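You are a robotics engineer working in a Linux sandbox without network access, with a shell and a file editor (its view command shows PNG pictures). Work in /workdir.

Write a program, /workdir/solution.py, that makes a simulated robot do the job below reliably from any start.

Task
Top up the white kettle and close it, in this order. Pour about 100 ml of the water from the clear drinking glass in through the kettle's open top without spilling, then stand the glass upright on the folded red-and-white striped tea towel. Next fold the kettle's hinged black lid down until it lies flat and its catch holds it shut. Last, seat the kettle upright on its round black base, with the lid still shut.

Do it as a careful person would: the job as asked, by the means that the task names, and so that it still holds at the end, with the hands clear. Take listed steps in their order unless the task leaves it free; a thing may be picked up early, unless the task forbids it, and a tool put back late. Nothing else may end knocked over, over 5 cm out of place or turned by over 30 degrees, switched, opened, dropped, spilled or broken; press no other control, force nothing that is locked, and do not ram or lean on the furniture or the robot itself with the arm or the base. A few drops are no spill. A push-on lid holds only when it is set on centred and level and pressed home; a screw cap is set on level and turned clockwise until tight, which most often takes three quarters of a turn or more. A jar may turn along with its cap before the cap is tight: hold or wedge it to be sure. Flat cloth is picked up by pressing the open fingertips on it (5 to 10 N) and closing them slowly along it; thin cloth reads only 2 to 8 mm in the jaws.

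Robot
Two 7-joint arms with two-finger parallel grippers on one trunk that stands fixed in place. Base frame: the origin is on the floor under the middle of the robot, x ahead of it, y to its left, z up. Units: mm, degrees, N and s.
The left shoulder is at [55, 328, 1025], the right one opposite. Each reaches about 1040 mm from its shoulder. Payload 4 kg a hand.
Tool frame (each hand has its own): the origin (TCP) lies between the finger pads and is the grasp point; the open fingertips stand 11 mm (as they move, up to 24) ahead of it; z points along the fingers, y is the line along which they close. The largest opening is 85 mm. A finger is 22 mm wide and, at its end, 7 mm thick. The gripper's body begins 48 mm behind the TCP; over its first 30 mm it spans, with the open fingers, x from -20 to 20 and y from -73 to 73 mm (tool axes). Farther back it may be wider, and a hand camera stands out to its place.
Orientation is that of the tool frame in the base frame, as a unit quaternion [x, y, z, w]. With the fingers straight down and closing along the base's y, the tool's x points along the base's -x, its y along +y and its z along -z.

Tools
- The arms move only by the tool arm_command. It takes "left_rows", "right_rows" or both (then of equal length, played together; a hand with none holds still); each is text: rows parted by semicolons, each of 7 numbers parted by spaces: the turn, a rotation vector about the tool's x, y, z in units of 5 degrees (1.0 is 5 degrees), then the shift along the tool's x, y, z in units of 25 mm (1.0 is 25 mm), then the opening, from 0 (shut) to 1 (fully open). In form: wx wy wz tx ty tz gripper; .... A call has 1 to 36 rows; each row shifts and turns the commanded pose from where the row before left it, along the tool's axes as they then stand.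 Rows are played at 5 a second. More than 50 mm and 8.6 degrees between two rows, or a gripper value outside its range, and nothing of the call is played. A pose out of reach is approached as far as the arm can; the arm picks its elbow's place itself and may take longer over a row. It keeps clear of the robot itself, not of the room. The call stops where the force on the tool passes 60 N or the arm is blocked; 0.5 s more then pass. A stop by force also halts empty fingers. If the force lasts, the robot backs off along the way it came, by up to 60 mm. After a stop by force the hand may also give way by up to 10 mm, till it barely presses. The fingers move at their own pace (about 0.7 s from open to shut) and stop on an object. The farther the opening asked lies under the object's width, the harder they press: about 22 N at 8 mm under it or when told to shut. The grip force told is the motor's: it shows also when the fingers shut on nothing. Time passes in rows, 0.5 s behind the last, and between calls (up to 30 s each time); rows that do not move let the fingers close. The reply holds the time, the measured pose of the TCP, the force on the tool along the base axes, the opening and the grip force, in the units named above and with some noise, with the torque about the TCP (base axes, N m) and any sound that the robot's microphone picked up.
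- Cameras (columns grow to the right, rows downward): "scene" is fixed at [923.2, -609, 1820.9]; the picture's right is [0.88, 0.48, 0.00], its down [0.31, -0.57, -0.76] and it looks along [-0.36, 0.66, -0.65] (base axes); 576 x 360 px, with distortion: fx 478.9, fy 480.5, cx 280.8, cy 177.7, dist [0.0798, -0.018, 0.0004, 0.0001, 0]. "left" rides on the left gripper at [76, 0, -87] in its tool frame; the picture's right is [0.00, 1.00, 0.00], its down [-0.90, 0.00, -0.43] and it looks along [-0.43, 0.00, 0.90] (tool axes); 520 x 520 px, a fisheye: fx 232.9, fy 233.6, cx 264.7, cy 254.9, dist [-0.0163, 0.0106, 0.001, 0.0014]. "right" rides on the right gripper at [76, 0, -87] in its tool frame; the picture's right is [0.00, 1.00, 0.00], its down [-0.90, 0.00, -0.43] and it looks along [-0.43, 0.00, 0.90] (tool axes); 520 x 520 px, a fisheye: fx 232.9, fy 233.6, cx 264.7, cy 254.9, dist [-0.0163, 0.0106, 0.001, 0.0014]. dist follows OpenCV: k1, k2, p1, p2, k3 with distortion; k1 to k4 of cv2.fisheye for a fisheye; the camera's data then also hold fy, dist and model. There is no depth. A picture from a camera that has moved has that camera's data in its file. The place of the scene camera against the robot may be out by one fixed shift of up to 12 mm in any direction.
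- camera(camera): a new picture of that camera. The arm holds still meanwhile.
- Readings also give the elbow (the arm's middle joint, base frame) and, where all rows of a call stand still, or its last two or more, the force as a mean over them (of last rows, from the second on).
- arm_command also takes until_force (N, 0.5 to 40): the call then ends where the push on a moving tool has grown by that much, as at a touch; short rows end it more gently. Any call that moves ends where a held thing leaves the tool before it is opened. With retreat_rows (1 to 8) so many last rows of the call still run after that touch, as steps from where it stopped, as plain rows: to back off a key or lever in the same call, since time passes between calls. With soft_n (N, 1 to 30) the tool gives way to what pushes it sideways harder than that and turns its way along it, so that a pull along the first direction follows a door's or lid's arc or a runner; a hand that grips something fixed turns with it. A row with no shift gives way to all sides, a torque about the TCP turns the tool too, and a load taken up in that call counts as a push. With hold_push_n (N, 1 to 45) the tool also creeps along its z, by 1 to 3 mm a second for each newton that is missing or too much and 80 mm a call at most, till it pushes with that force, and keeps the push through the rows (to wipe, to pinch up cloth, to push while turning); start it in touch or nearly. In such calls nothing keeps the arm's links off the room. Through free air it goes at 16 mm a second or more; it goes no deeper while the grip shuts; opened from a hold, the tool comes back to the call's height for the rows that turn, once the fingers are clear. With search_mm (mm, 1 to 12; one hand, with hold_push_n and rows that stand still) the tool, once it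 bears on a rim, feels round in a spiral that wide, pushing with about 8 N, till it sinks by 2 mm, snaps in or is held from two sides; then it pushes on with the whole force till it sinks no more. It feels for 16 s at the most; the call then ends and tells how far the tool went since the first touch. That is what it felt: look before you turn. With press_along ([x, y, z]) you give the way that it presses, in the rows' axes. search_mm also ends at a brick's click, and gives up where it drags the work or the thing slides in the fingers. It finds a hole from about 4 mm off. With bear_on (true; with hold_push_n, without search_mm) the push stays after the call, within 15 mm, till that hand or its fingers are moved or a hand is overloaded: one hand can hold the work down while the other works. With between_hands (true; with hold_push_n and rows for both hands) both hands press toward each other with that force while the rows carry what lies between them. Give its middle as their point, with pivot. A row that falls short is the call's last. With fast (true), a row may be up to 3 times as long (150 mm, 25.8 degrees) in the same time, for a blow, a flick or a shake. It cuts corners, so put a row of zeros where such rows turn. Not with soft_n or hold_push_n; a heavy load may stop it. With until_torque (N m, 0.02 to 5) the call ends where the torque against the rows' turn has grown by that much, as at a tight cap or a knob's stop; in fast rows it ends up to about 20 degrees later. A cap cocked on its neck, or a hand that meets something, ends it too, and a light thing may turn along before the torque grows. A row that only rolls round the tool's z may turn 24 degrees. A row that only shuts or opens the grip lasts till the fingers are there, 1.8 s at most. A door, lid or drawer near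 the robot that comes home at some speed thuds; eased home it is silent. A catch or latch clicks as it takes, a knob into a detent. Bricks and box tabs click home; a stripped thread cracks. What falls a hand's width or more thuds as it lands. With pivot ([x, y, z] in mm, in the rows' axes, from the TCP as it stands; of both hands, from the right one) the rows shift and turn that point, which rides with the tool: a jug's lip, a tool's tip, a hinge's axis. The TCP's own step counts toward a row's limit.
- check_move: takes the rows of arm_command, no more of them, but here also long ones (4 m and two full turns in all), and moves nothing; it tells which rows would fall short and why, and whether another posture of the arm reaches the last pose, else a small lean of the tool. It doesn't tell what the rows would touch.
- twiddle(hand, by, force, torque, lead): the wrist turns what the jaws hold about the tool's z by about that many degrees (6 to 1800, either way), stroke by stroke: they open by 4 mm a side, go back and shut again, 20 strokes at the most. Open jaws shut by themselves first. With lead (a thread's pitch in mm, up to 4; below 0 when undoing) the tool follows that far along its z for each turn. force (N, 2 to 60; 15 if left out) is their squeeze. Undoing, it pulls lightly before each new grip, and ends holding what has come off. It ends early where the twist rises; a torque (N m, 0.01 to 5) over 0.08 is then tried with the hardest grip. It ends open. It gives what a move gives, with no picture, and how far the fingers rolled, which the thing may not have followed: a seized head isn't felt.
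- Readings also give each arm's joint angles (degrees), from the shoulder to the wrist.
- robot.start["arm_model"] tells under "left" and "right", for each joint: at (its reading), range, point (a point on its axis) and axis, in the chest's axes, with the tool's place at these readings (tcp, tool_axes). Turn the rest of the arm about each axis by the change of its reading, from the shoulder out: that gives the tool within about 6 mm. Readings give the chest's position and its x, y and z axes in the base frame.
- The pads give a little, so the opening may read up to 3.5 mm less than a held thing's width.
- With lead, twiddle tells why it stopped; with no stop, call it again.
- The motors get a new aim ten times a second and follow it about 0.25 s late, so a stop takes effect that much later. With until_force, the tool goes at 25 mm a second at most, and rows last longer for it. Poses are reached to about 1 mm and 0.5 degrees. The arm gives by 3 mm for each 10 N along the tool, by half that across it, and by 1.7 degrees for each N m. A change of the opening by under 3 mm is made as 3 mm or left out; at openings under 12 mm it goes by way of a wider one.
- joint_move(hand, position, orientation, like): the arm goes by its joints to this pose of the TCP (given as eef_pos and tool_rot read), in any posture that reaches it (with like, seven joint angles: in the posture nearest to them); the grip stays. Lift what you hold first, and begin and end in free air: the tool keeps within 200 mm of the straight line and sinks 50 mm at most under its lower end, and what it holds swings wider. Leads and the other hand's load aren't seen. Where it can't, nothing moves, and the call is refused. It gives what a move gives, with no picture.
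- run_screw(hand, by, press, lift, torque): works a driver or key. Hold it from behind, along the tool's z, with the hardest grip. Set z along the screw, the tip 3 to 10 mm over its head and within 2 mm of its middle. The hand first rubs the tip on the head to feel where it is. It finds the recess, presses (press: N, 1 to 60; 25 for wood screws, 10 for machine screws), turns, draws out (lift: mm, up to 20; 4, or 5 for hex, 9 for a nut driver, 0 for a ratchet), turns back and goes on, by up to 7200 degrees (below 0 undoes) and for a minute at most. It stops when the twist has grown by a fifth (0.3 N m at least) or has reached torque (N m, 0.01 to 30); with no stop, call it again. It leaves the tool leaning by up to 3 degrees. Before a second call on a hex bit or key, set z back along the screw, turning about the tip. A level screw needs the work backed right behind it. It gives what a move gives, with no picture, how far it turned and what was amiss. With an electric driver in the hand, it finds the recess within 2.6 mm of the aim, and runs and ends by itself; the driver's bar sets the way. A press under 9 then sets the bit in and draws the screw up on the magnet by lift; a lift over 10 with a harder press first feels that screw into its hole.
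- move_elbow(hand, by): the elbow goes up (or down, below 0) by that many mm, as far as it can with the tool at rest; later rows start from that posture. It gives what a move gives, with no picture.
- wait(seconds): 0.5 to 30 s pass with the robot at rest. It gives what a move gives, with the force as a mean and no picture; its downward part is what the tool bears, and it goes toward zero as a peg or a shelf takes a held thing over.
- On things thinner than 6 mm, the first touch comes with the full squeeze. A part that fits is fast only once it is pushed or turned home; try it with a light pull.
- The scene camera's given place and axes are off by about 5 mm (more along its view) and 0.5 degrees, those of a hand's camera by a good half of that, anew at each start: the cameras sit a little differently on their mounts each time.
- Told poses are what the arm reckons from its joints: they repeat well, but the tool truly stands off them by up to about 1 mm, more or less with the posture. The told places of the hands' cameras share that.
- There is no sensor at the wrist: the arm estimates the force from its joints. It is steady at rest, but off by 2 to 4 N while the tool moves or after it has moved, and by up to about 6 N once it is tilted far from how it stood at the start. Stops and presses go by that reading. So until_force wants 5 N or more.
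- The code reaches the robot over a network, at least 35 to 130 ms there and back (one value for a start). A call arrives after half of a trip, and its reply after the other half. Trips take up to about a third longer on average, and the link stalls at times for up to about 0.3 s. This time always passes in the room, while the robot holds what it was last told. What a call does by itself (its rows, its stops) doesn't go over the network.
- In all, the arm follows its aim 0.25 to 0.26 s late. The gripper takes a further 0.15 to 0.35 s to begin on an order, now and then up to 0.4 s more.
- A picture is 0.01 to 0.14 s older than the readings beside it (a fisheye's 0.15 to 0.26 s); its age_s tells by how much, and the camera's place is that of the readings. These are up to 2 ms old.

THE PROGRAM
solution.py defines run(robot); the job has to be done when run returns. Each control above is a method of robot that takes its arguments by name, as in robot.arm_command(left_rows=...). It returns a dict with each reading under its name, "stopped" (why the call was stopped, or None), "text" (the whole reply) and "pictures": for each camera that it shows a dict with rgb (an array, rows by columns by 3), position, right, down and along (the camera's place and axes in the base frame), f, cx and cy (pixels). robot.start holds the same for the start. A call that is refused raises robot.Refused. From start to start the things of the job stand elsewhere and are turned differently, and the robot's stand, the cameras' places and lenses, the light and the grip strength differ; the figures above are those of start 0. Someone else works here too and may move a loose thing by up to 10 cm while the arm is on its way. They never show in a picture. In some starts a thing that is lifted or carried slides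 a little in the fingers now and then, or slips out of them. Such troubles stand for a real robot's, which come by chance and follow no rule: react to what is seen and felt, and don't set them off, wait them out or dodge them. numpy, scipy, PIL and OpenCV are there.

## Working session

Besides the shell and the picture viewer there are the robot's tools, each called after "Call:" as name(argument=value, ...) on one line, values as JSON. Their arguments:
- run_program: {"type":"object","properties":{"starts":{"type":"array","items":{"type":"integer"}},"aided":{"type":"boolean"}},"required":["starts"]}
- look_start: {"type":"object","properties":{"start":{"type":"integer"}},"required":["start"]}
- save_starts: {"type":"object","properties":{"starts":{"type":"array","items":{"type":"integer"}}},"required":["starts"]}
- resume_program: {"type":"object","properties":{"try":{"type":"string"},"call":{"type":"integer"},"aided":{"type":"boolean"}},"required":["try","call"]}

Start 0 reads:
time: 0.0
left_eef_pos: [373.9, 335.4, 1129.1]
left_tool_rot: [0.001, 1.0, 0.001, 0.001]
left_ft_force: [0.0, 0.0, 0.0]
left_moment: [0.0, 0.0, 0.0]
left_gripper_width: 85.2
left_grasp_force: 0.1
left_joint angles: [-109.3, -21.4, -76.9, 89.9, -20.9, 94.7, -148.4]
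left_elbow: [102.9, 177.0, 1414.0]
right_eef_pos: [373.4, -334.9, 1129.2]
right_tool_rot: [-0.001, 1.0, -0.001, 0.0]
right_ft_force: [0.0, 0.0, 0.0]
right_moment: [0.0, 0.0, 0.0]
right_gripper_width: 85.2
right_grasp_force: 0.0
right_joint angles: [104.3, -27.6, 70.1, 92.9, 26.0, 96.5, 146.7]
right_elbow: [116.0, -510.9, 1400.2]
chest position: [0.1, -0.1, 1024.8]
chest axes: [[1.0, 0.0, 0.0], [0.0, 1.0, 0.0], [0.0, 0.0, 1.0]]
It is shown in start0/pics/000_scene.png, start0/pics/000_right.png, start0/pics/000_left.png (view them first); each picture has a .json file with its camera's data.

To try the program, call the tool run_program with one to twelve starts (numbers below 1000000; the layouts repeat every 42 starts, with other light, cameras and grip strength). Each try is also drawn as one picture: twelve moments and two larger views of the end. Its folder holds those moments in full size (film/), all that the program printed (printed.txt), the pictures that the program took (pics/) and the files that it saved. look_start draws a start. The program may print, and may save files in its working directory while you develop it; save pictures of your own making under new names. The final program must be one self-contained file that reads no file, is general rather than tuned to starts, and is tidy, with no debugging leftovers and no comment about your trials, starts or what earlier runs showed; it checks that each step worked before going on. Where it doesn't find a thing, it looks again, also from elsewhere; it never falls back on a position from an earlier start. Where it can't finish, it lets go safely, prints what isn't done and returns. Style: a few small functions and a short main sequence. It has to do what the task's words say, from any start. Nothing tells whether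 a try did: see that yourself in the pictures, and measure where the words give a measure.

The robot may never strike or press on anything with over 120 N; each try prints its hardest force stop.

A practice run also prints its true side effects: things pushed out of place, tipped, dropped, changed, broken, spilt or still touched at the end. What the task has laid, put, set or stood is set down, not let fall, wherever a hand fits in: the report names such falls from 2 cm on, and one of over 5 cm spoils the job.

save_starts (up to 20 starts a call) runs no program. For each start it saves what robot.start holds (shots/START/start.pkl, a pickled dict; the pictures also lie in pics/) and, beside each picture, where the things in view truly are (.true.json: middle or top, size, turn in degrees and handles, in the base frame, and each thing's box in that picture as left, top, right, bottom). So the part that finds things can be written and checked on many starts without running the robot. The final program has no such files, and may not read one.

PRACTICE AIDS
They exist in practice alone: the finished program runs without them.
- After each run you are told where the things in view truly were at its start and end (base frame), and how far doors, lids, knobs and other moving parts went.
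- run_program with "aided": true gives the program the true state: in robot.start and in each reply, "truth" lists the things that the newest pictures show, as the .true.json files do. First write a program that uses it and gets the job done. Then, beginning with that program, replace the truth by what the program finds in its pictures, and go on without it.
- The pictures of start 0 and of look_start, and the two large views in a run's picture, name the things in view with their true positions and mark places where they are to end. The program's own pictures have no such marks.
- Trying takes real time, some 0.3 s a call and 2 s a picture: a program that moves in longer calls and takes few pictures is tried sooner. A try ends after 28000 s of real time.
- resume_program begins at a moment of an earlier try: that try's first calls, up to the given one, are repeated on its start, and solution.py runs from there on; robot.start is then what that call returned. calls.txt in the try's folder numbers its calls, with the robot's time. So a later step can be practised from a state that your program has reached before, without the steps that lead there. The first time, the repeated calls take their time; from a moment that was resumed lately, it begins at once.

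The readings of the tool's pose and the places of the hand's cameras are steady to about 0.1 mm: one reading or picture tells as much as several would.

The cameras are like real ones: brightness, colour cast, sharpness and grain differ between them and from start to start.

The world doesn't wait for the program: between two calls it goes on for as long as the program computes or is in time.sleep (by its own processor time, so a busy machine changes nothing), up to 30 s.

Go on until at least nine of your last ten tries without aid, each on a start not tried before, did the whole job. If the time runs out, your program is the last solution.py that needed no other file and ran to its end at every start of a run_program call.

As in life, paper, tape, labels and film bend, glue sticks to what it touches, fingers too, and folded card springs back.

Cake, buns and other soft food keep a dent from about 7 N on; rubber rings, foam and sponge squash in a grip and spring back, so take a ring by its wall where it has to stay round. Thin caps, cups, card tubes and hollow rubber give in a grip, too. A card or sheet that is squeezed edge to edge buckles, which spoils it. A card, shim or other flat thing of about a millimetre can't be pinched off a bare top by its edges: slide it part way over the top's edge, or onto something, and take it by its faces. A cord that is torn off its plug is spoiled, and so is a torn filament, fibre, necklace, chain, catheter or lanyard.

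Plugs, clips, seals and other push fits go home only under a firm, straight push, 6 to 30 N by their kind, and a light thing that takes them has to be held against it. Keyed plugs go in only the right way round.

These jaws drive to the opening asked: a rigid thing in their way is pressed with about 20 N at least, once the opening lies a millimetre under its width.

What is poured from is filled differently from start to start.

```bash
cd /workdir; ls -laR . | head -50; cat start0/pics/*.json; nproc; free -g; python3 -c "import cv2, scipy, numpy; print(cv2.__version__, scipy.__version__, numpy.__version__)"; python3 --version
```

```text
.:
total 16
drwxr-xr-x  4 agent agent 4096 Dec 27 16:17 .
drwxr-xr-x 22 root  root  4096 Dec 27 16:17 ..
drwxr-xr-x  2 agent agent 4096 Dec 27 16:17 pics
drwxr-xr-x  3 agent agent 4096 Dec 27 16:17 start0

./pics:
total 8
drwxr-xr-x 2 agent agent 4096 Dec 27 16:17 .
drwxr-xr-x 4 agent agent 4096 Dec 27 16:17 ..

./start0:
total 12
drwxr-xr-x 3 agent agent 4096 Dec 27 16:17 .
drwxr-xr-x 4 agent agent 4096 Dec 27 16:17 ..
drwxr-xr-x 2 agent agent 4096 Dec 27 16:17 pics

./start0/pics:
total 968
drwxr-xr-x 2 agent agent   4096 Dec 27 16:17 .
drwxr-xr-x 3 agent agent   4096 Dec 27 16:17 ..
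-rw-r--r-- 1 agent agent    268 Jan  1  1970 000_left.json
-rw-r--r-- 1 agent agent 322028 Jan  1  1970 000_left.png
-rw-r--r-- 1 agent agent    270 Jan  1  1970 000_right.json
-rw-r--r-- 1 agent agent 308750 Jan  1  1970 000_right.png
-rw-r--r-- 1 agent agent    271 Jan  1  1970 000_scene.json
-rw-r--r-- 1 agent agent 332781 Jan  1  1970 000_scene.png
{"position": [298.4, 335.3, 1216.5], "right": [0.0021, 1.0, 0.0002], "down": [0.9028, -0.002, 0.4301], "along": [0.4301, -0.0007, -0.9028], "f": 232.9, "cx": 264.7, "cy": 254.9, "fy": 233.6, "dist": [-0.0163, 0.0106, 0.001, 0.0014], "model": "fisheye", "age_s": 0.174}{"position": [297.2, -335.3, 1216.1], "right": [0.0001, 1.0, -0.0015], "down": [0.9038, 0.0005, 0.4281], "along": [0.4281, -0.0015, -0.9038], "f": 232.9, "cx": 264.7, "cy": 254.9, "fy": 233.6, "dist": [-0.0163, 0.0106, 0.001, 0.0014], "model": "fisheye", "age_s": 0.193}{"position": [923.2, -609.0, 1820.9], "right": [0.8762, 0.4819, 0.0], "down": [0.3147, -0.5722, -0.7574], "along": [-0.365, 0.6636, -0.653], "f": 478.9, "cx": 280.8, "cy": 177.7, "fy": 480.5, "dist": [0.0798, -0.018, 0.0004, 0.0001, 0], "model": "radial", "age_s": 0.083}2
               total        used        free      shared  buff/cache   available
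Mem:               3           0           3           0           0           3
Swap:              0           0           0
4.12.0 1.16.1 2.3.5
Python 3.13.15
```

View /workdir/start0/pics/000_scene.png

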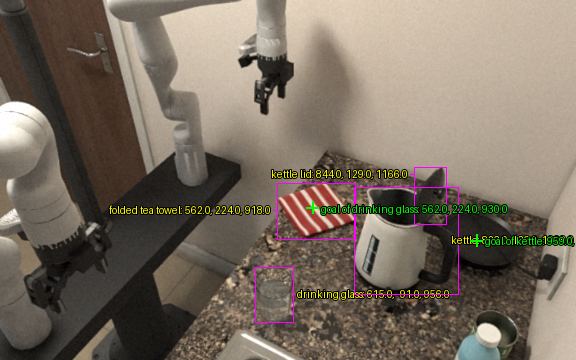

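View /workdir/start0/pics/000_right.png

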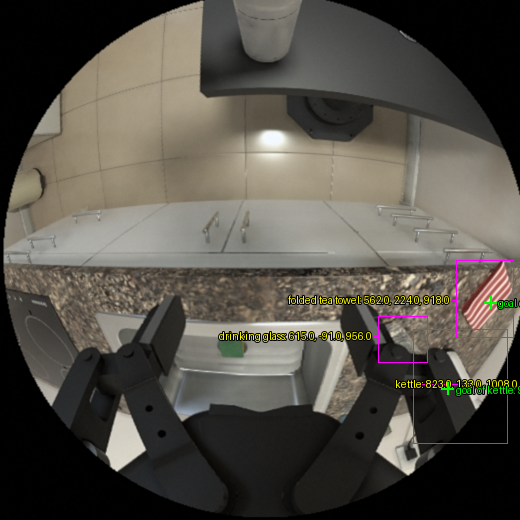

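View /workdir/start0/pics/000_left.png

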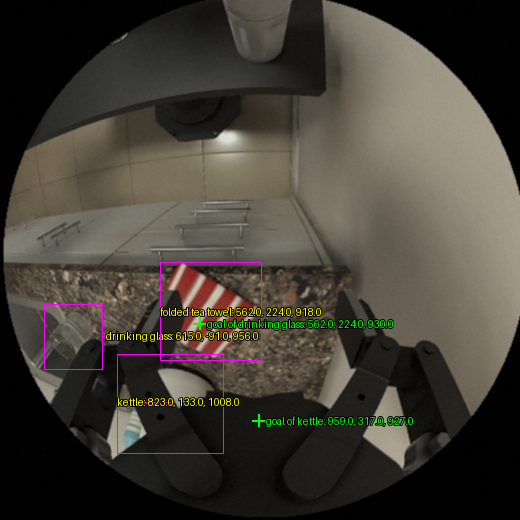

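Call:
save_starts(starts=[0,1,2,3,4,5,6,7,8,9,10,11,12,13,14,15,16,17,18,19])

```text
shots/0: start.pkl, pics/000_scene.true.json, pics/000_right.true.json, pics/000_left.true.json
shots/1: start.pkl, pics/000_scene.true.json, pics/000_right.true.json, pics/000_left.true.json
shots/2: start.pkl, pics/000_scene.true.json, pics/000_right.true.json, pics/000_left.true.json
shots/3: start.pkl, pics/000_scene.true.json, pics/000_right.true.json, pics/000_left.true.json
shots/4: start.pkl, pics/000_scene.true.json, pics/000_right.true.json, pics/000_left.true.json
shots/5: start.pkl, pics/000_scene.true.json, pics/000_right.true.json, pics/000_left.true.json
shots/6: start.pkl, pics/000_scene.true.json, pics/000_right.true.json, pics/000_left.true.json
shots/7: start.pkl, pics/000_scene.true.json, pics/000_right.true.json, pics/000_left.true.json
shots/8: start.pkl, pics/000_scene.true.json, pics/000_right.true.json, pics/000_left.true.json
shots/9: start.pkl, pics/000_scene.true.json, pics/000_right.true.json, pics/000_left.true.json
shots/10: start.pkl, pics/000_scene.true.json, pics/000_right.true.json, pics/000_left.true.json
shots/11: start.pkl, pics/000_scene.true.json, pics/000_right.true.json, pics/000_left.true.json
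shots/12: start.pkl, pics/000_scene.true.json, pics/000_right.true.json, pics/000_left.true.json
shots/13: start.pkl, pics/000_scene.true.json, pics/000_right.true.json, pics/000_left.true.json
shots/14: start.pkl, pics/000_scene.true.json, pics/000_right.true.json, pics/000_left.true.json
shots/15: start.pkl, pics/000_scene.true.json, pics/000_right.true.json, pics/000_left.true.json
shots/16: start.pkl, pics/000_scene.true.json, pics/000_right.true.json, pics/000_left.true.json
shots/17: start.pkl, pics/000_scene.true.json, pics/000_right.true.json, pics/000_left.true.json
shots/18: start.pkl, pics/000_scene.true.json, pics/000_right.true.json, pics/000_left.true.json
shots/19: start.pkl, pics/000_scene.true.json, pics/000_right.true.json, pics/000_left.true.json
```

```bash
cd /workdir; ls -R shots/0; cat shots/0/pics/000_scene.true.json; echo; cat shots/1/pics/000_scene.true.json; python3 -c "
import pickle
s=pickle.load(open('shots/0/start.pkl','rb'))
for k,v in s.items():
    if k=='pictures':
        for c,p in v.items(): print(c,{a:(b if a!='rgb' else b.shape) for a,b in p.items()})
    else: print(k,repr(v))
"
```

```text
shots/0:
pics
start.pkl

shots/0/pics:
000_left.json
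000_left.png
000_left.true.json
000_right.json
000_right.png
000_right.true.json
000_scene.json
000_scene.png
000_scene.true.json
{"time_s": 0.0, "things": [{"name": "drinking glass", "centre": [615.0, -91.0, 956.0], "size": [79.0, 79.0, 92.0], "yaw": 109.0, "tilt": 0, "foot_top_z": [910.0, 1002.0], "box": [255, 267, 293, 322]}, {"name": "kettle", "centre": [823.0, 133.0, 1008.0], "size": [219.0, 156.0, 196.0], "yaw": -12.0, "tilt": 0, "foot_top_z": [910.0, 1106.0], "handles": [[914.0, 114.0, 1023.0]], "box": [354, 187, 458, 294]}, {"name": "folded tea towel", "centre": [562.0, 224.0, 918.0], "size": [158.0, 164.0, 17.0], "yaw": 54.0, "tilt": 0, "foot_top_z": [909.0, 927.0], "box": [277, 183, 355, 239]}, {"name": "kettle lid", "centre": [844.0, 129.0, 1166.0], "handles": [[865.0, 124.0, 1186.0]], "moves": "turns", "axis": [0.2, 0.98, 0.0], "pivot": [852.0, 127.0, 1109.0], "now": 81.8, "shut_open": [0.0, 82.0], "box": [414, 167, 446, 224]}, {"name": "kettle base", "top": [959.0, 317.0, 927.0], "size": [20.0, 20.0], "yaw": -64.0}]}
{"time_s": 0.0, "things": [{"name": "drinking glass", "centre": [608.0, 65.0, 956.0], "size": [79.0, 79.0, 92.0], "yaw": 143.0, "tilt": 0, "foot_top_z": [910.0, 1002.0], "box": [275, 189, 310, 238]}, {"name": "kettle", "centre": [881.0, -23.0, 1008.0], "size": [219.0, 156.0, 196.0], "yaw": 89.0, "tilt": 0, "foot_top_z": [910.0, 1106.0], "handles": [[882.0, 71.0, 1023.0]], "box": [329, 253, 420, 363]}, {"name": "folded tea towel", "centre": [604.0, 340.0, 918.0], "size": [158.0, 164.0, 17.0], "yaw": 143.0, "tilt": 0, "foot_top_z": [909.0, 927.0], "box": [311, 131, 386, 184]}, {"name": "kettle lid", "centre": [880.0, -1.0, 1166.0], "handles": [[881.0, 20.0, 1186.0]], "moves": "turns", "axis": [-1.0, 0.02, 0.0], "pivot": [881.0, 7.0, 1109.0], "now":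 81.8, "shut_open": [0.0, 82.0], "box": [374, 216, 439, 265]}, {"name": "kettle base", "top": [953.0, 324.0, 927.0], "size": [20.0, 20.0], "yaw": -107.0}]}stopped None
text 'time: 0.0\nleft_eef_pos: [373.9, 335.4, 1129.1]\nleft_tool_rot: [0.001, 1.0, 0.001, 0.001]\nleft_ft_force: [0.0, 0.0, 0.0]\nleft_moment: [0.0, 0.0, 0.0]\nleft_gripper_width: 85.2\nleft_grasp_force: 0.1\nleft_joint angles: [-109.3, -21.4, -76.9, 89.9, -20.9, 94.7, -148.4]\nleft_elbow: [102.9, 177.0, 1414.0]\nright_eef_pos: [373.4, -334.9, 1129.2]\nright_tool_rot: [-0.001, 1.0, -0.001, 0.0]\nright_ft_force: [0.0, 0.0, 0.0]\nright_moment: [0.0, 0.0, 0.0]\nright_gripper_width: 85.2\nright_grasp_force: 0.0\nright_joint angles: [104.3, -27.6, 70.1, 92.9, 26.0, 96.5, 146.7]\nright_elbow: [116.0, -510.9, 1400.2]\nchest position: [0.1, -0.1, 1024.8]\nchest axes: [[1.0, 0.0, 0.0], [0.0, 1.0, 0.0], [0.0, 0.0, 1.0]]'
time 0.0
left_eef_pos [373.9, 335.4, 1129.1]
left_tool_rot [0.001, 1.0, 0.001, 0.001]
left_ft_force [0.0, 0.0, 0.0]
left_moment [0.0, 0.0, 0.0]
left_gripper_width 85.2
left_grasp_force 0.1
left_joint angles [-109.3, -21.4, -76.9, 89.9, -20.9, 94.7, -148.4]
left_elbow [102.9, 177.0, 1414.0]
right_eef_pos [373.4, -334.9, 1129.2]
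right_tool_rot [-0.001, 1.0, -0.001, 0.0]
right_ft_force [0.0, 0.0, 0.0]
right_moment [0.0, 0.0, 0.0]
right_gripper_width 85.2
right_grasp_force 0.0
right_joint angles [104.3, -27.6, 70.1, 92.9, 26.0, 96.5, 146.7]
right_elbow [116.0, -510.9, 1400.2]
chest position [0.1, -0.1, 1024.8]
chest axes [[1.0, 0.0, 0.0], [0.0, 1.0, 0.0], [0.0, 0.0, 1.0]]
scene {'position': array([ 923.2, -609. , 1820.9]), 'right': array([0.8762, 0.4819, 0.    ]), 'down': array([ 0.3147, -0.5722, -0.7574]), 'along': array([-0.365 ,  0.6636, -0.653 ]), 'f': 478.9, 'cx': 280.8, 'cy': 177.7, 'fy': 480.5, 'dist': array([ 0.0798, -0.018 ,  0.0004,  0.0001,  0.    ]), 'model': 'radial', 'age_s': 0.083, 'rgb': (360, 576, 3)}
right {'position': array([ 297.2, -335.3, 1216.1]), 'right': array([ 1.0e-04,  1.0e+00, -1.5e-03]), 'down': array([9.038e-01, 5.000e-04, 4.281e-01]), 'along': array([ 0.4281, -0.0015, -0.9038]), 'f': 232.9, 'cx': 264.7, 'cy': 254.9, 'fy': 233.6, 'dist': array([-0.0163,  0.0106,  0.001 ,  0.0014]), 'model': 'fisheye', 'age_s': 0.193, 'rgb': (520, 520, 3)}
left {'position': array([ 298.4,  335.3, 1216.5]), 'right': array([2.1e-03, 1.0e+00, 2.0e-04]), 'down': array([ 0.9028, -0.002 ,  0.4301]), 'along': array([ 4.301e-01, -7.000e-04, -9.028e-01]), 'f': 232.9, 'cx': 264.7, 'cy': 254.9, 'fy': 233.6, 'dist': array([-0.0163,  0.0106,  0.001 ,  0.0014]), 'model': 'fisheye', 'age_s': 0.174, 'rgb': (520, 520, 3)}
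arm_model {'left': {'at': [-109.33, -21.36, -76.9, 89.87, -20.85, 94.75, -148.44], 'range': [[-175.0, 175.0], [-126.0, 126.0], [-175.0, 175.0], [2.0, 145.0], [-175.0, 175.0], [-117.0, 117.0], [-175.0, 175.0]], 'point': [[60.0, 330.0, -128.4], [54.9, 328.2, 0.0], [74.3, 253.8, 195.9], [102.9, 176.5, 389.6], [283.2, 280.1, 405.0], [373.3, 335.1, 413.9], [373.7, 335.1, 246.5]], 'axis': [[0.0, 0.0, -1.0], [-0.9436, -0.331, 0.0], [0.1205, -0.3436, 0.9313], [-0.514, 0.781, 0.3547], [0.8495, 0.5207, 0.0846], [-0.5226, 0.8526, 0.0], [0.0016, 0.0009, -1.0]], 'slides': [False, False, False, False, False, False, False], 'tcp': [373.9, 335.2, 104.4], 'tool_axes': [[-1.0, 0.001, -0.0016], [0.001, 1.0, 0.0009], [0.0016, 0.0009, -1.0]]}, 'right': {'at': [104.3, -27.6, 70.11, 92.89, 26.05, 96.52, 146.71], 'range': [[-175.0, 175.0], [-126.0, 126.0], [-175.0, 175.0], [2.0, 145.0], [-175.0, 175.0], [-117.0, 117.0], [-175.0, 175.0]], 'point': [[60.0, -330.0, -128.4], [65.2, -328.7, 0.0], [95.5, -421.6, 186.4], [116.1, -511.4, 375.6], [285.7, -393.0, 401.9], [373.5, -334.9, 413.9], [373.4, -335.0, 246.4]], 'axis': [[0.0, 0.0, 1.0], [-0.969, -0.2469, 0.0], [-0.1144, 0.449, -0.8862], [-0.5354, 0.7235, 0.4357], [-0.83, -0.5462, -0.1128], [-0.5497, 0.8354, -0.0006], [0.0003, 0.0009, 1.0]], 'slides': [False, False, False, False, False, False, False], 'tcp': [373.4, -335.1, 104.4], 'tool_axes': [[-1.0, -0.001, 0.0003], [-0.001, 1.0, -0.0009], [-0.0003, -0.0009, -1.0]]}}
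```

Call:
save_starts(starts=[20,21,22,23,24,25,26,27,28,29,30,31,32,33,34,35,36,37,38,39])

```text
shots/20: start.pkl, pics/000_scene.true.json, pics/000_right.true.json, pics/000_left.true.json
shots/21: start.pkl, pics/000_scene.true.json, pics/000_right.true.json, pics/000_left.true.json
shots/22: start.pkl, pics/000_scene.true.json, pics/000_right.true.json, pics/000_left.true.json
shots/23: start.pkl, pics/000_scene.true.json, pics/000_right.true.json, pics/000_left.true.json
shots/24: start.pkl, pics/000_scene.true.json, pics/000_right.true.json, pics/000_left.true.json
shots/25: start.pkl, pics/000_scene.true.json, pics/000_right.true.json, pics/000_left.true.json
shots/26: start.pkl, pics/000_scene.true.json, pics/000_right.true.json, pics/000_left.true.json
shots/27: start.pkl, pics/000_scene.true.json, pics/000_right.true.json, pics/000_left.true.json
shots/28: start.pkl, pics/000_scene.true.json, pics/000_right.true.json, pics/000_left.true.json
shots/29: start.pkl, pics/000_scene.true.json, pics/000_right.true.json, pics/000_left.true.json
shots/30: start.pkl, pics/000_scene.true.json, pics/000_right.true.json, pics/000_left.true.json
shots/31: start.pkl, pics/000_scene.true.json, pics/000_right.true.json, pics/000_left.true.json
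shots/32: start.pkl, pics/000_scene.true.json, pics/000_right.true.json, pics/000_left.true.json
shots/33: start.pkl, pics/000_scene.true.json, pics/000_right.true.json, pics/000_left.true.json
shots/34: start.pkl, pics/000_scene.true.json, pics/000_right.true.json, pics/000_left.true.json
shots/35: start.pkl, pics/000_scene.true.json, pics/000_right.true.json, pics/000_left.true.json
shots/36: start.pkl, pics/000_scene.true.json, pics/000_right.true.json, pics/000_left.true.json
shots/37: start.pkl, pics/000_scene.true.json, pics/000_right.true.json, pics/000_left.true.json
shots/38: start.pkl, pics/000_scene.true.json, pics/000_right.true.json, pics/000_left.true.json
shots/39: start.pkl, pics/000_scene.true.json, pics/000_right.true.json, pics/000_left.true.json
```

Call:
save_starts(starts=[40,41,42,43,44,45,46,47,48,49,50,51,52,53,54,55,56,57,58,59])

```text
shots/40: start.pkl, pics/000_scene.true.json, pics/000_right.true.json, pics/000_left.true.json
shots/41: start.pkl, pics/000_scene.true.json, pics/000_right.true.json, pics/000_left.true.json
shots/42: start.pkl, pics/000_scene.true.json, pics/000_right.true.json, pics/000_left.true.json
shots/43: start.pkl, pics/000_scene.true.json, pics/000_right.true.json, pics/000_left.true.json
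shots/44: start.pkl, pics/000_scene.true.json, pics/000_right.true.json, pics/000_left.true.json
shots/45: start.pkl, pics/000_scene.true.json, pics/000_right.true.json, pics/000_left.true.json
shots/46: start.pkl, pics/000_scene.true.json, pics/000_right.true.json, pics/000_left.true.json
shots/47: start.pkl, pics/000_scene.true.json, pics/000_right.true.json, pics/000_left.true.json
shots/48: start.pkl, pics/000_scene.true.json, pics/000_right.true.json, pics/000_left.true.json
shots/49: start.pkl, pics/000_scene.true.json, pics/000_right.true.json, pics/000_left.true.json
shots/50: start.pkl, pics/000_scene.true.json, pics/000_right.true.json, pics/000_left.true.json
shots/51: start.pkl, pics/000_scene.true.json, pics/000_right.true.json, pics/000_left.true.json
shots/52: start.pkl, pics/000_scene.true.json, pics/000_right.true.json, pics/000_left.true.json
shots/53: start.pkl, pics/000_scene.true.json, pics/000_right.true.json, pics/000_left.true.json
shots/54: start.pkl, pics/000_scene.true.json, pics/000_right.true.json, pics/000_left.true.json
shots/55: start.pkl, pics/000_scene.true.json, pics/000_right.true.json, pics/000_left.true.json
shots/56: start.pkl, pics/000_scene.true.json, pics/000_right.true.json, pics/000_left.true.json
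shots/57: start.pkl, pics/000_scene.true.json, pics/000_right.true.json, pics/000_left.true.json
shots/58: start.pkl, pics/000_scene.true.json, pics/000_right.true.json, pics/000_left.true.json
shots/59: start.pkl, pics/000_scene.true.json, pics/000_right.true.json, pics/000_left.true.json
```

```bash
cd /workdir; mkdir -p dev; cat > dev/tab.py <<'E'
import json,pickle,numpy as np
for i in range(60):
    T={}
    for c in ['left','right','scene']:
        for t in json.load(open(f'shots/{i}/pics/000_{c}.true.json'))['things']: T[t['name']]=t
    s=pickle.load(open(f'shots/{i}/start.pkl','rb'))
    g=T.get('drinking glass');k=T.get('kettle');w=T.get('folded tea towel');b=T.get('kettle base');l=T.get('kettle lid')
    f=lambda t,k='centre':None if t is None else [int(x) for x in t[k]]
    print(i,'g',f(g),f(g,'size'),'k',f(k),k and k['yaw'],f(k,'size'),'tw',f(w),w and w['yaw'],'b',f(b,'top'),'lid',l and l['now'],'cam',s['pictures']['scene']['position'].round(), s['left_eef_pos'], set(T)-{'drinking glass','kettle','folded tea towel','kettle base','kettle lid'})
E
python3 dev/tab.py
cat > dev/mont.py <<'E'
import pickle,numpy as np,cv2,sys
for j in range(5):
    ims=[]
    for i in range(j*12,j*12+12):
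        s=pickle.load(open(f'shots/{i}/start.pkl','rb'))
        im=s['pictures']['scene']['rgb'][:,:,::-1].copy()
        cv2.putText(im,str(i),(5,25),0,0.9,(0,255,255),2)
        ims.append(im)
    cv2.imwrite(f'dev/m{j}.png',np.vstack([np.hstack(ims[r*3:r*3+3]) for r in range(4)]))
E
python3 dev/mont.py
```

```text
0 g [615, -91, 956] [79, 79, 92] k [823, 133, 1008] -12.0 [219, 156, 196] tw [562, 224, 918] 54.0 b [959, 317, 927] lid 81.8 cam [ 923. -609. 1821.] [373.9, 335.4, 1129.1] set()
1 g [608, 65, 956] [79, 79, 92] k [881, -23, 1008] 89.0 [219, 156, 196] tw [604, 340, 918] 143.0 b [953, 324, 927] lid 81.8 cam [ 972. -494. 1864.] [373.1, 335.7, 1129.7] set()
2 g [715, 531, 956] [79, 79, 92] k [395, 530, 1008] -100.0 [219, 156, 196] tw [156, 651, 918] -43.0 b [343, 811, 927] lid 81.8 cam [1130. -200. 2292.] [374.0, 334.9, 1129.3] {'kettle switch', 'top kitchen unit drawer'}
3 g [616, -38, 956] [79, 79, 92] k [870, 63, 1008] -98.0 [219, 156, 196] tw [626, 202, 918] 30.0 b [897, 303, 927] lid 81.8 cam [ 338. -496. 1876.] [373.9, 335.3, 1129.7] set()
4 g [640, -130, 956] [79, 79, 92] k [864, 2, 1008] -98.0 [219, 156, 196] tw [605, 136, 918] -46.0 b [888, 303, 927] lid 81.8 cam [ 317. -403. 1923.] [373.5, 335.3, 1129.3] set()
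5 g [655, 134, 956] [79, 79, 92] k [914, 33, 1008] -89.0 [219, 156, 196] tw [646, 362, 918] 129.0 b [934, 329, 927] lid 81.8 cam [ 524. -488. 1936.] [373.3, 335.2, 1129.2] set()
6 g [578, -30, 956] [79, 79, 92] k [781, 143, 1008] 2.0 [219, 156, 196] tw [705, 362, 918] 129.0 b [926, 457, 927] lid 81.8 cam [ 284. -651. 1779.] [373.7, 335.4, 1129.5] set()
7 g [649, -24, 956] [79, 79, 92] k [843, 109, 1008] -102.0 [219, 156, 196] tw [571, 227, 918] -1.0 b [915, 357, 927] lid 81.8 cam [ 895.   14. 2104.] [373.7, 335.3, 1129.2] set()
8 g [676, 146, 956] [79, 79, 92] k [893, 94, 1008] 7.0 [219, 156, 196] tw [625, 324, 918] 100.0 b [1003, 325, 927] lid 81.8 cam [ 793. -770. 1642.] [373.6, 335.4, 1129.1] set()
9 g [673, -64, 956] [79, 79, 92] k [679, 100, 1008] -168.0 [219, 156, 196] tw [612, 430, 918] -6.0 b [913, 342, 927] lid 81.8 cam [ 603. -729. 1655.] [373.9, 335.1, 1129.6] {'kettle switch'}
10 g [453, -473, 956] [79, 79, 92] k [638, -555, 1008] -147.0 [219, 156, 196] tw [593, -257, 918] 89.0 b [903, -444, 927] lid 81.8 cam [ 130. -950. 1976.] [363.9, 257.9, 1286.0] {'sponge', 'tap spout'}
11 g [670, -66, 956] [79, 79, 92] k [840, 53, 1008] 97.0 [219, 156, 196] tw [556, 152, 918] 6.0 b [880, 346, 927] lid 81.8 cam [ 960. -817. 2112.] [374.1, 335.2, 1129.4] set()
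12 g [574, 56, 956] [79, 79, 92] k [821, 60, 1008] 92.0 [219, 156, 196] tw [557, 337, 918] -164.0 b [910, 306, 927] lid 81.8 cam [ 734. -623. 1776.] [373.5, 335.5, 1129.2] set()
13 g [656, -9, 956] [79, 79, 92] k [862, -67, 1008] -100.0 [219, 156, 196] tw [606, 317, 918] 131.0 b [889, 242, 927] lid 81.8 cam [ 233. -421. 1850.] [374.4, 336.1, 1129.6] set()
14 g [520, 121, 956] [79, 79, 92] k [780, 72, 1008] 121.0 [219, 156, 196] tw [587, 340, 918] -117.0 b [953, 375, 927] lid 81.8 cam [ 624. -511. 1986.] [373.7, 335.3, 1129.5] set()
15 g [432, 472, 956] [79, 79, 92] k [620, 570, 1008] -45.0 [219, 156, 196] tw [300, 601, 918] 142.0 b [392, 832, 927] lid 81.8 cam [ 737. -328. 2029.] [373.6, 335.6, 1129.6] {'kettle switch', 'top kitchen unit drawer'}
16 g [595, 43, 956] [79, 79, 92] k [865, 145, 1008] -98.0 [219, 156, 196] tw [611, 413, 918] 164.0 b [895, 386, 927] lid 81.8 cam [ 809.  103. 2128.] [373.9, 335.2, 1129.6] set()
17 g [445, -489, 956] [79, 79, 92] k [649, -579, 1008] 51.0 [219, 156, 196] tw [640, -199, 918] -17.0 b [856, -394, 927] lid 81.8 cam [ 286. -953. 1852.] [169.0, 328.5, 982.8] {'door lever', 'top kitchen unit drawer'}
18 g [518, -46, 956] [79, 79, 92] k [768, -11, 1008] -140.0 [219, 156, 196] tw [693, 315, 918] -62.0 b [928, 339, 927] lid 81.8 cam [ 834. -597. 1864.] [374.1, 335.5, 1128.8] set()
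19 g [583, -50, 956] [79, 79, 92] k [862, 134, 1008] 179.0 [219, 156, 196] tw [613, 432, 918] -84.0 b [866, 367, 927] lid 81.8 cam [ 278. -989. 1802.] [373.8, 336.0, 1129.4] set()
20 g [519, 1, 956] [79, 79, 92] k [728, -64, 1008] -126.0 [219, 156, 196] tw [604, 387, 918] 52.0 b [891, 343, 927] lid 81.8 cam [ 898. -443. 1908.] [373.5, 335.2, 1129.3] set()
21 g [684, -66, 956] [79, 79, 92] k [804, 105, 1008] 177.0 [219, 156, 196] tw [694, 406, 918] -80.0 b [963, 348, 927] lid 81.8 cam [ 442. -556. 1855.] [373.9, 335.2, 1129.4] set()
22 g [535, 380, 956] [79, 79, 92] k [577, 609, 1008] 105.0 [219, 156, 196] tw [339, 456, 918] 28.0 b [480, 868, 927] lid 81.8 cam [1083.   85. 2061.] [373.4, 335.3, 1129.3] {'top kitchen unit drawer'}
23 g [521, 12, 956] [79, 79, 92] k [738, 5, 1008] -177.0 [219, 156, 196] tw [702, 329, 918] 0.0 b None lid 81.8 cam [ 610. -749. 1684.] [373.7, 334.8, 1129.1] set()
24 g [661, 49, 956] [79, 79, 92] k [893, 59, 1008] -102.0 [219, 156, 196] tw [654, 354, 918] 117.0 b [943, 360, 927] lid 81.8 cam [ 862. -465. 1946.] [373.9, 335.7, 1129.4] set()
25 g [550, -88, 956] [79, 79, 92] k [791, -33, 1008] 74.0 [219, 156, 196] tw [618, 363, 918] -79.0 b [953, 325, 927] lid 81.8 cam [ 889. -640. 1746.] [373.3, 334.8, 1129.4] set()
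26 g [455, -486, 956] [79, 79, 92] k [635, -585, 1008] -148.0 [219, 156, 196] tw [544, -330, 918] -48.0 b [868, -479, 927] lid 81.8 cam [ -15. -655. 2051.] [168.5, 328.7, 983.1] {'kettle switch', 'top kitchen unit drawer', 'door lever'}
27 g [913, -94, 956] [79, 79, 92] k [844, 81, 1008] -177.0 [219, 156, 196] tw [570, 314, 918] -165.0 b [953, 324, 927] lid 81.8 cam [ 724. -784. 2152.] [374.3, 335.6, 1130.2] set()
28 g [603, -60, 956] [79, 79, 92] k [868, 70, 1008] -92.0 [219, 156, 196] tw [613, 208, 918] -32.0 b [867, 369, 927] lid 81.8 cam [ 298. -759. 2139.] [373.5, 335.4, 1129.2] set()
29 g [777, -70, 956] [79, 79, 92] k [893, 109, 1008] -102.0 [219, 156, 196] tw [662, 445, 918] 31.0 b [921, 383, 927] lid 81.8 cam [ 380.  136. 2122.] [498.9, 335.0, 1129.6] {'kettle switch', 'top kitchen unit drawer'}
30 g [594, -36, 956] [79, 79, 92] k [819, 106, 1008] -169.0 [219, 156, 196] tw [599, 393, 918] 21.0 b [845, 345, 927] lid 81.8 cam [ 875. -477. 1903.] [373.6, 335.4, 1129.5] set()
31 g [687, 63, 956] [79, 79, 92] k [879, 109, 1008] 92.0 [219, 156, 196] tw [612, 436, 918] 98.0 b [921, 426, 927] lid 81.8 cam [ 402. -656. 1721.] [374.0, 334.9, 1129.2] set()
32 g [633, 96, 956] [79, 79, 92] k [871, 106, 1008] -96.0 [219, 156, 196] tw [627, 275, 918] 128.0 b [906, 335, 927] lid 81.8 cam [ 832.   83. 2088.] [373.6, 335.4, 1129.7] set()
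33 g [669, -95, 956] [79, 79, 92] k [893, 59, 1008] -102.0 [219, 156, 196] tw [615, 358, 918] -76.0 b [916, 377, 927] lid 81.8 cam [ 918. -764. 2152.] [373.5, 335.4, 1129.9] set()
34 g [631, 44, 956] [79, 79, 92] k [832, -9, 1008] 123.0 [219, 156, 196] tw [614, 380, 918] 158.0 b [952, 325, 927] lid 81.8 cam [ 963. -608. 1770.] [373.6, 335.2, 1129.5] set()
35 g [610, -55, 956] [79, 79, 92] k [861, 76, 1008] -89.0 [219, 156, 196] tw [591, 442, 918] -112.0 b [953, 375, 927] lid 81.8 cam [ 476. -439. 1962.] [374.0, 335.6, 1129.9] set()
36 g [387, -359, 956] [79, 79, 92] k [603, -590, 1008] -147.0 [219, 156, 196] tw [574, -286, 918] -105.0 b [868, -479, 927] lid 81.8 cam [ -96. -710. 1986.] [168.7, 328.7, 983.5] {'kettle switch', 'top kitchen unit drawer', 'door lever'}
37 g [524, -38, 956] [79, 79, 92] k [804, -37, 1008] -173.0 [219, 156, 196] tw [627, 389, 918] 137.0 b [903, 405, 927] lid 81.8 cam [ 718. -712. 1712.] [374.0, 335.4, 1129.4] set()
38 g [902, -114, 956] [79, 79, 92] k [856, 117, 1008] -2.0 [219, 156, 196] tw [598, 216, 918] -31.0 b [818, 327, 927] lid 81.8 cam [ 186. -652. 2120.] [373.1, 335.7, 1129.4] set()
39 g [535, -100, 956] [79, 79, 92] k [760, 28, 1008] -4.0 [219, 156, 196] tw [695, 361, 918] 104.0 b [928, 339, 927] lid 81.8 cam [  887. -1035.  1824.] [373.8, 335.6, 1129.3] set()
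40 g [653, 95, 956] [79, 79, 92] k [863, 25, 1008] -86.0 [219, 156, 196] tw [581, 317, 918] -84.0 b [804, 339, 927] lid 81.8 cam [ 412. -428. 1928.] [373.4, 335.0, 1129.1] set()
41 g [537, 2, 956] [79, 79, 92] k [817, 163, 1008] -99.0 [219, 156, 196] tw [655, 443, 918] -125.0 b [953, 375, 927] lid 81.8 cam [ 853. -424. 1965.] [373.4, 335.4, 1129.4] {'kettle switch'}
42 g [615, -91, 956] [79, 79, 92] k [823, 133, 1008] -12.0 [219, 156, 196] tw [562, 224, 918] 54.0 b [959, 317, 927] lid 81.8 cam [ 954. -661. 1749.] [373.7, 334.9, 1129.2] set()
43 g [608, 65, 956] [79, 79, 92] k [881, -23, 1008] 89.0 [219, 156, 196] tw [604, 340, 918] 143.0 b [953, 324, 927] lid 81.8 cam [ 561. -842. 2086.] [373.3, 335.6, 1129.3] set()
44 g [715, 531, 956] [79, 79, 92] k [395, 530, 1008] -100.0 [219, 156, 196] tw [156, 651, 918] -43.0 b [343, 811, 927] lid 81.8 cam [1183.  -21. 1902.] [373.9, 336.1, 1129.5] {'kettle switch', 'top kitchen unit drawer'}
45 g [616, -38, 956] [79, 79, 92] k [870, 63, 1008] -98.0 [219, 156, 196] tw [626, 202, 918] 30.0 b [897, 303, 927] lid 81.8 cam [ 461.   25. 2073.] [373.4, 335.6, 1129.2] set()
46 g [640, -130, 956] [79, 79, 92] k [864, 2, 1008] -98.0 [219, 156, 196] tw [605, 136, 918] -46.0 b [888, 303, 927] lid 81.8 cam [ 863. -508. 1914.] [373.8, 335.4, 1129.3] set()
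47 g [655, 134, 956] [79, 79, 92] k [914, 33, 1008] -89.0 [219, 156, 196] tw [646, 362, 918] 129.0 b [934, 329, 927] lid 81.8 cam [ 385. -468. 1908.] [374.1, 335.8, 1129.4] set()
48 g [578, -30, 956] [79, 79, 92] k [781, 143, 1008] 2.0 [219, 156, 196] tw [705, 362, 918] 129.0 b [926, 457, 927] lid 81.8 cam [ 314. -587. 1864.] [374.3, 335.5, 1129.8] set()
49 g [649, -24, 956] [79, 79, 92] k [843, 109, 1008] -102.0 [219, 156, 196] tw [571, 227, 918] -1.0 b [915, 357, 927] lid 81.8 cam [ 837.   72. 2115.] [373.7, 335.2, 1129.5] set()
50 g [676, 146, 956] [79, 79, 92] k [893, 94, 1008] 7.0 [219, 156, 196] tw [625, 324, 918] 100.0 b None lid 81.8 cam [ 841. -718. 1715.] [373.3, 335.5, 1129.3] set()
51 g [673, -64, 956] [79, 79, 92] k [679, 100, 1008] -168.0 [219, 156, 196] tw [612, 430, 918] -6.0 b [913, 342, 927] lid 81.8 cam [ 808. -692. 2210.] [373.7, 335.1, 1129.2] {'kettle switch'}
52 g [453, -473, 956] [79, 79, 92] k [638, -555, 1008] -147.0 [219, 156, 196] tw [593, -257, 918] 89.0 b [903, -444, 927] lid 81.8 cam [ 380. -873. 1908.] [363.7, 257.7, 1285.8] {'kettle switch', 'top kitchen unit drawer'}
53 g [670, -66, 956] [79, 79, 92] k [840, 53, 1008] 97.0 [219, 156, 196] tw [556, 152, 918] 6.0 b [880, 346, 927] lid 81.8 cam [ 559. -716. 1758.] [374.1, 335.0, 1129.5] set()
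54 g [574, 56, 956] [79, 79, 92] k [821, 60, 1008] 92.0 [219, 156, 196] tw [557, 337, 918] -164.0 b [910, 306, 927] lid 81.8 cam [ 900. -518. 1832.] [373.8, 335.5, 1129.7] set()
55 g [656, -9, 956] [79, 79, 92] k [862, -67, 1008] -100.0 [219, 156, 196] tw [606, 317, 918] 131.0 b [889, 242, 927] lid 81.8 cam [ 413. -470. 1904.] [374.2, 335.3, 1129.7] set()
56 g [520, 121, 956] [79, 79, 92] k [780, 72, 1008] 121.0 [219, 156, 196] tw [587, 340, 918] -117.0 b [953, 375, 927] lid 81.8 cam [ 811. -514. 1961.] [373.4, 335.1, 1129.2] set()
57 g [432, 472, 956] [79, 79, 92] k [620, 570, 1008] -45.0 [219, 156, 196] tw [300, 601, 918] 142.0 b [392, 832, 927] lid 81.8 cam [ 615. -434. 1977.] [373.9, 334.9, 1129.9] {'kettle switch', 'top kitchen unit drawer'}
58 g [595, 43, 956] [79, 79, 92] k [865, 145, 1008] -98.0 [219, 156, 196] tw [611, 413, 918] 164.0 b [895, 386, 927] lid 81.8 cam [ 370.  122. 2096.] [373.4, 335.5, 1129.4] set()Traceback (most recent call last):
  File "/workdir/dev/tab.py", line 9, in <module>
    print(i,'g',f(g),f(g,'size'),'k',f(k),k and k['yaw'],f(k,'size'),'tw',f(w),w and w['yaw'],'b',f(b,'top'),'lid',l and l['now'],'cam',s['pictures']['scene']['position'].round(), s['left_eef_pos'], set(T)-{'drinking glass','kettle','folded tea towel','kettle base','kettle lid'})
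                                                                                                  ~^^^^^^^^^
  File "/workdir/dev/tab.py", line 8, in <lambda>
    f=lambda t,k='centre':None if t is None else [int(x) for x in t[k]]
                                                                  ~^^^
KeyError: 'top'
```

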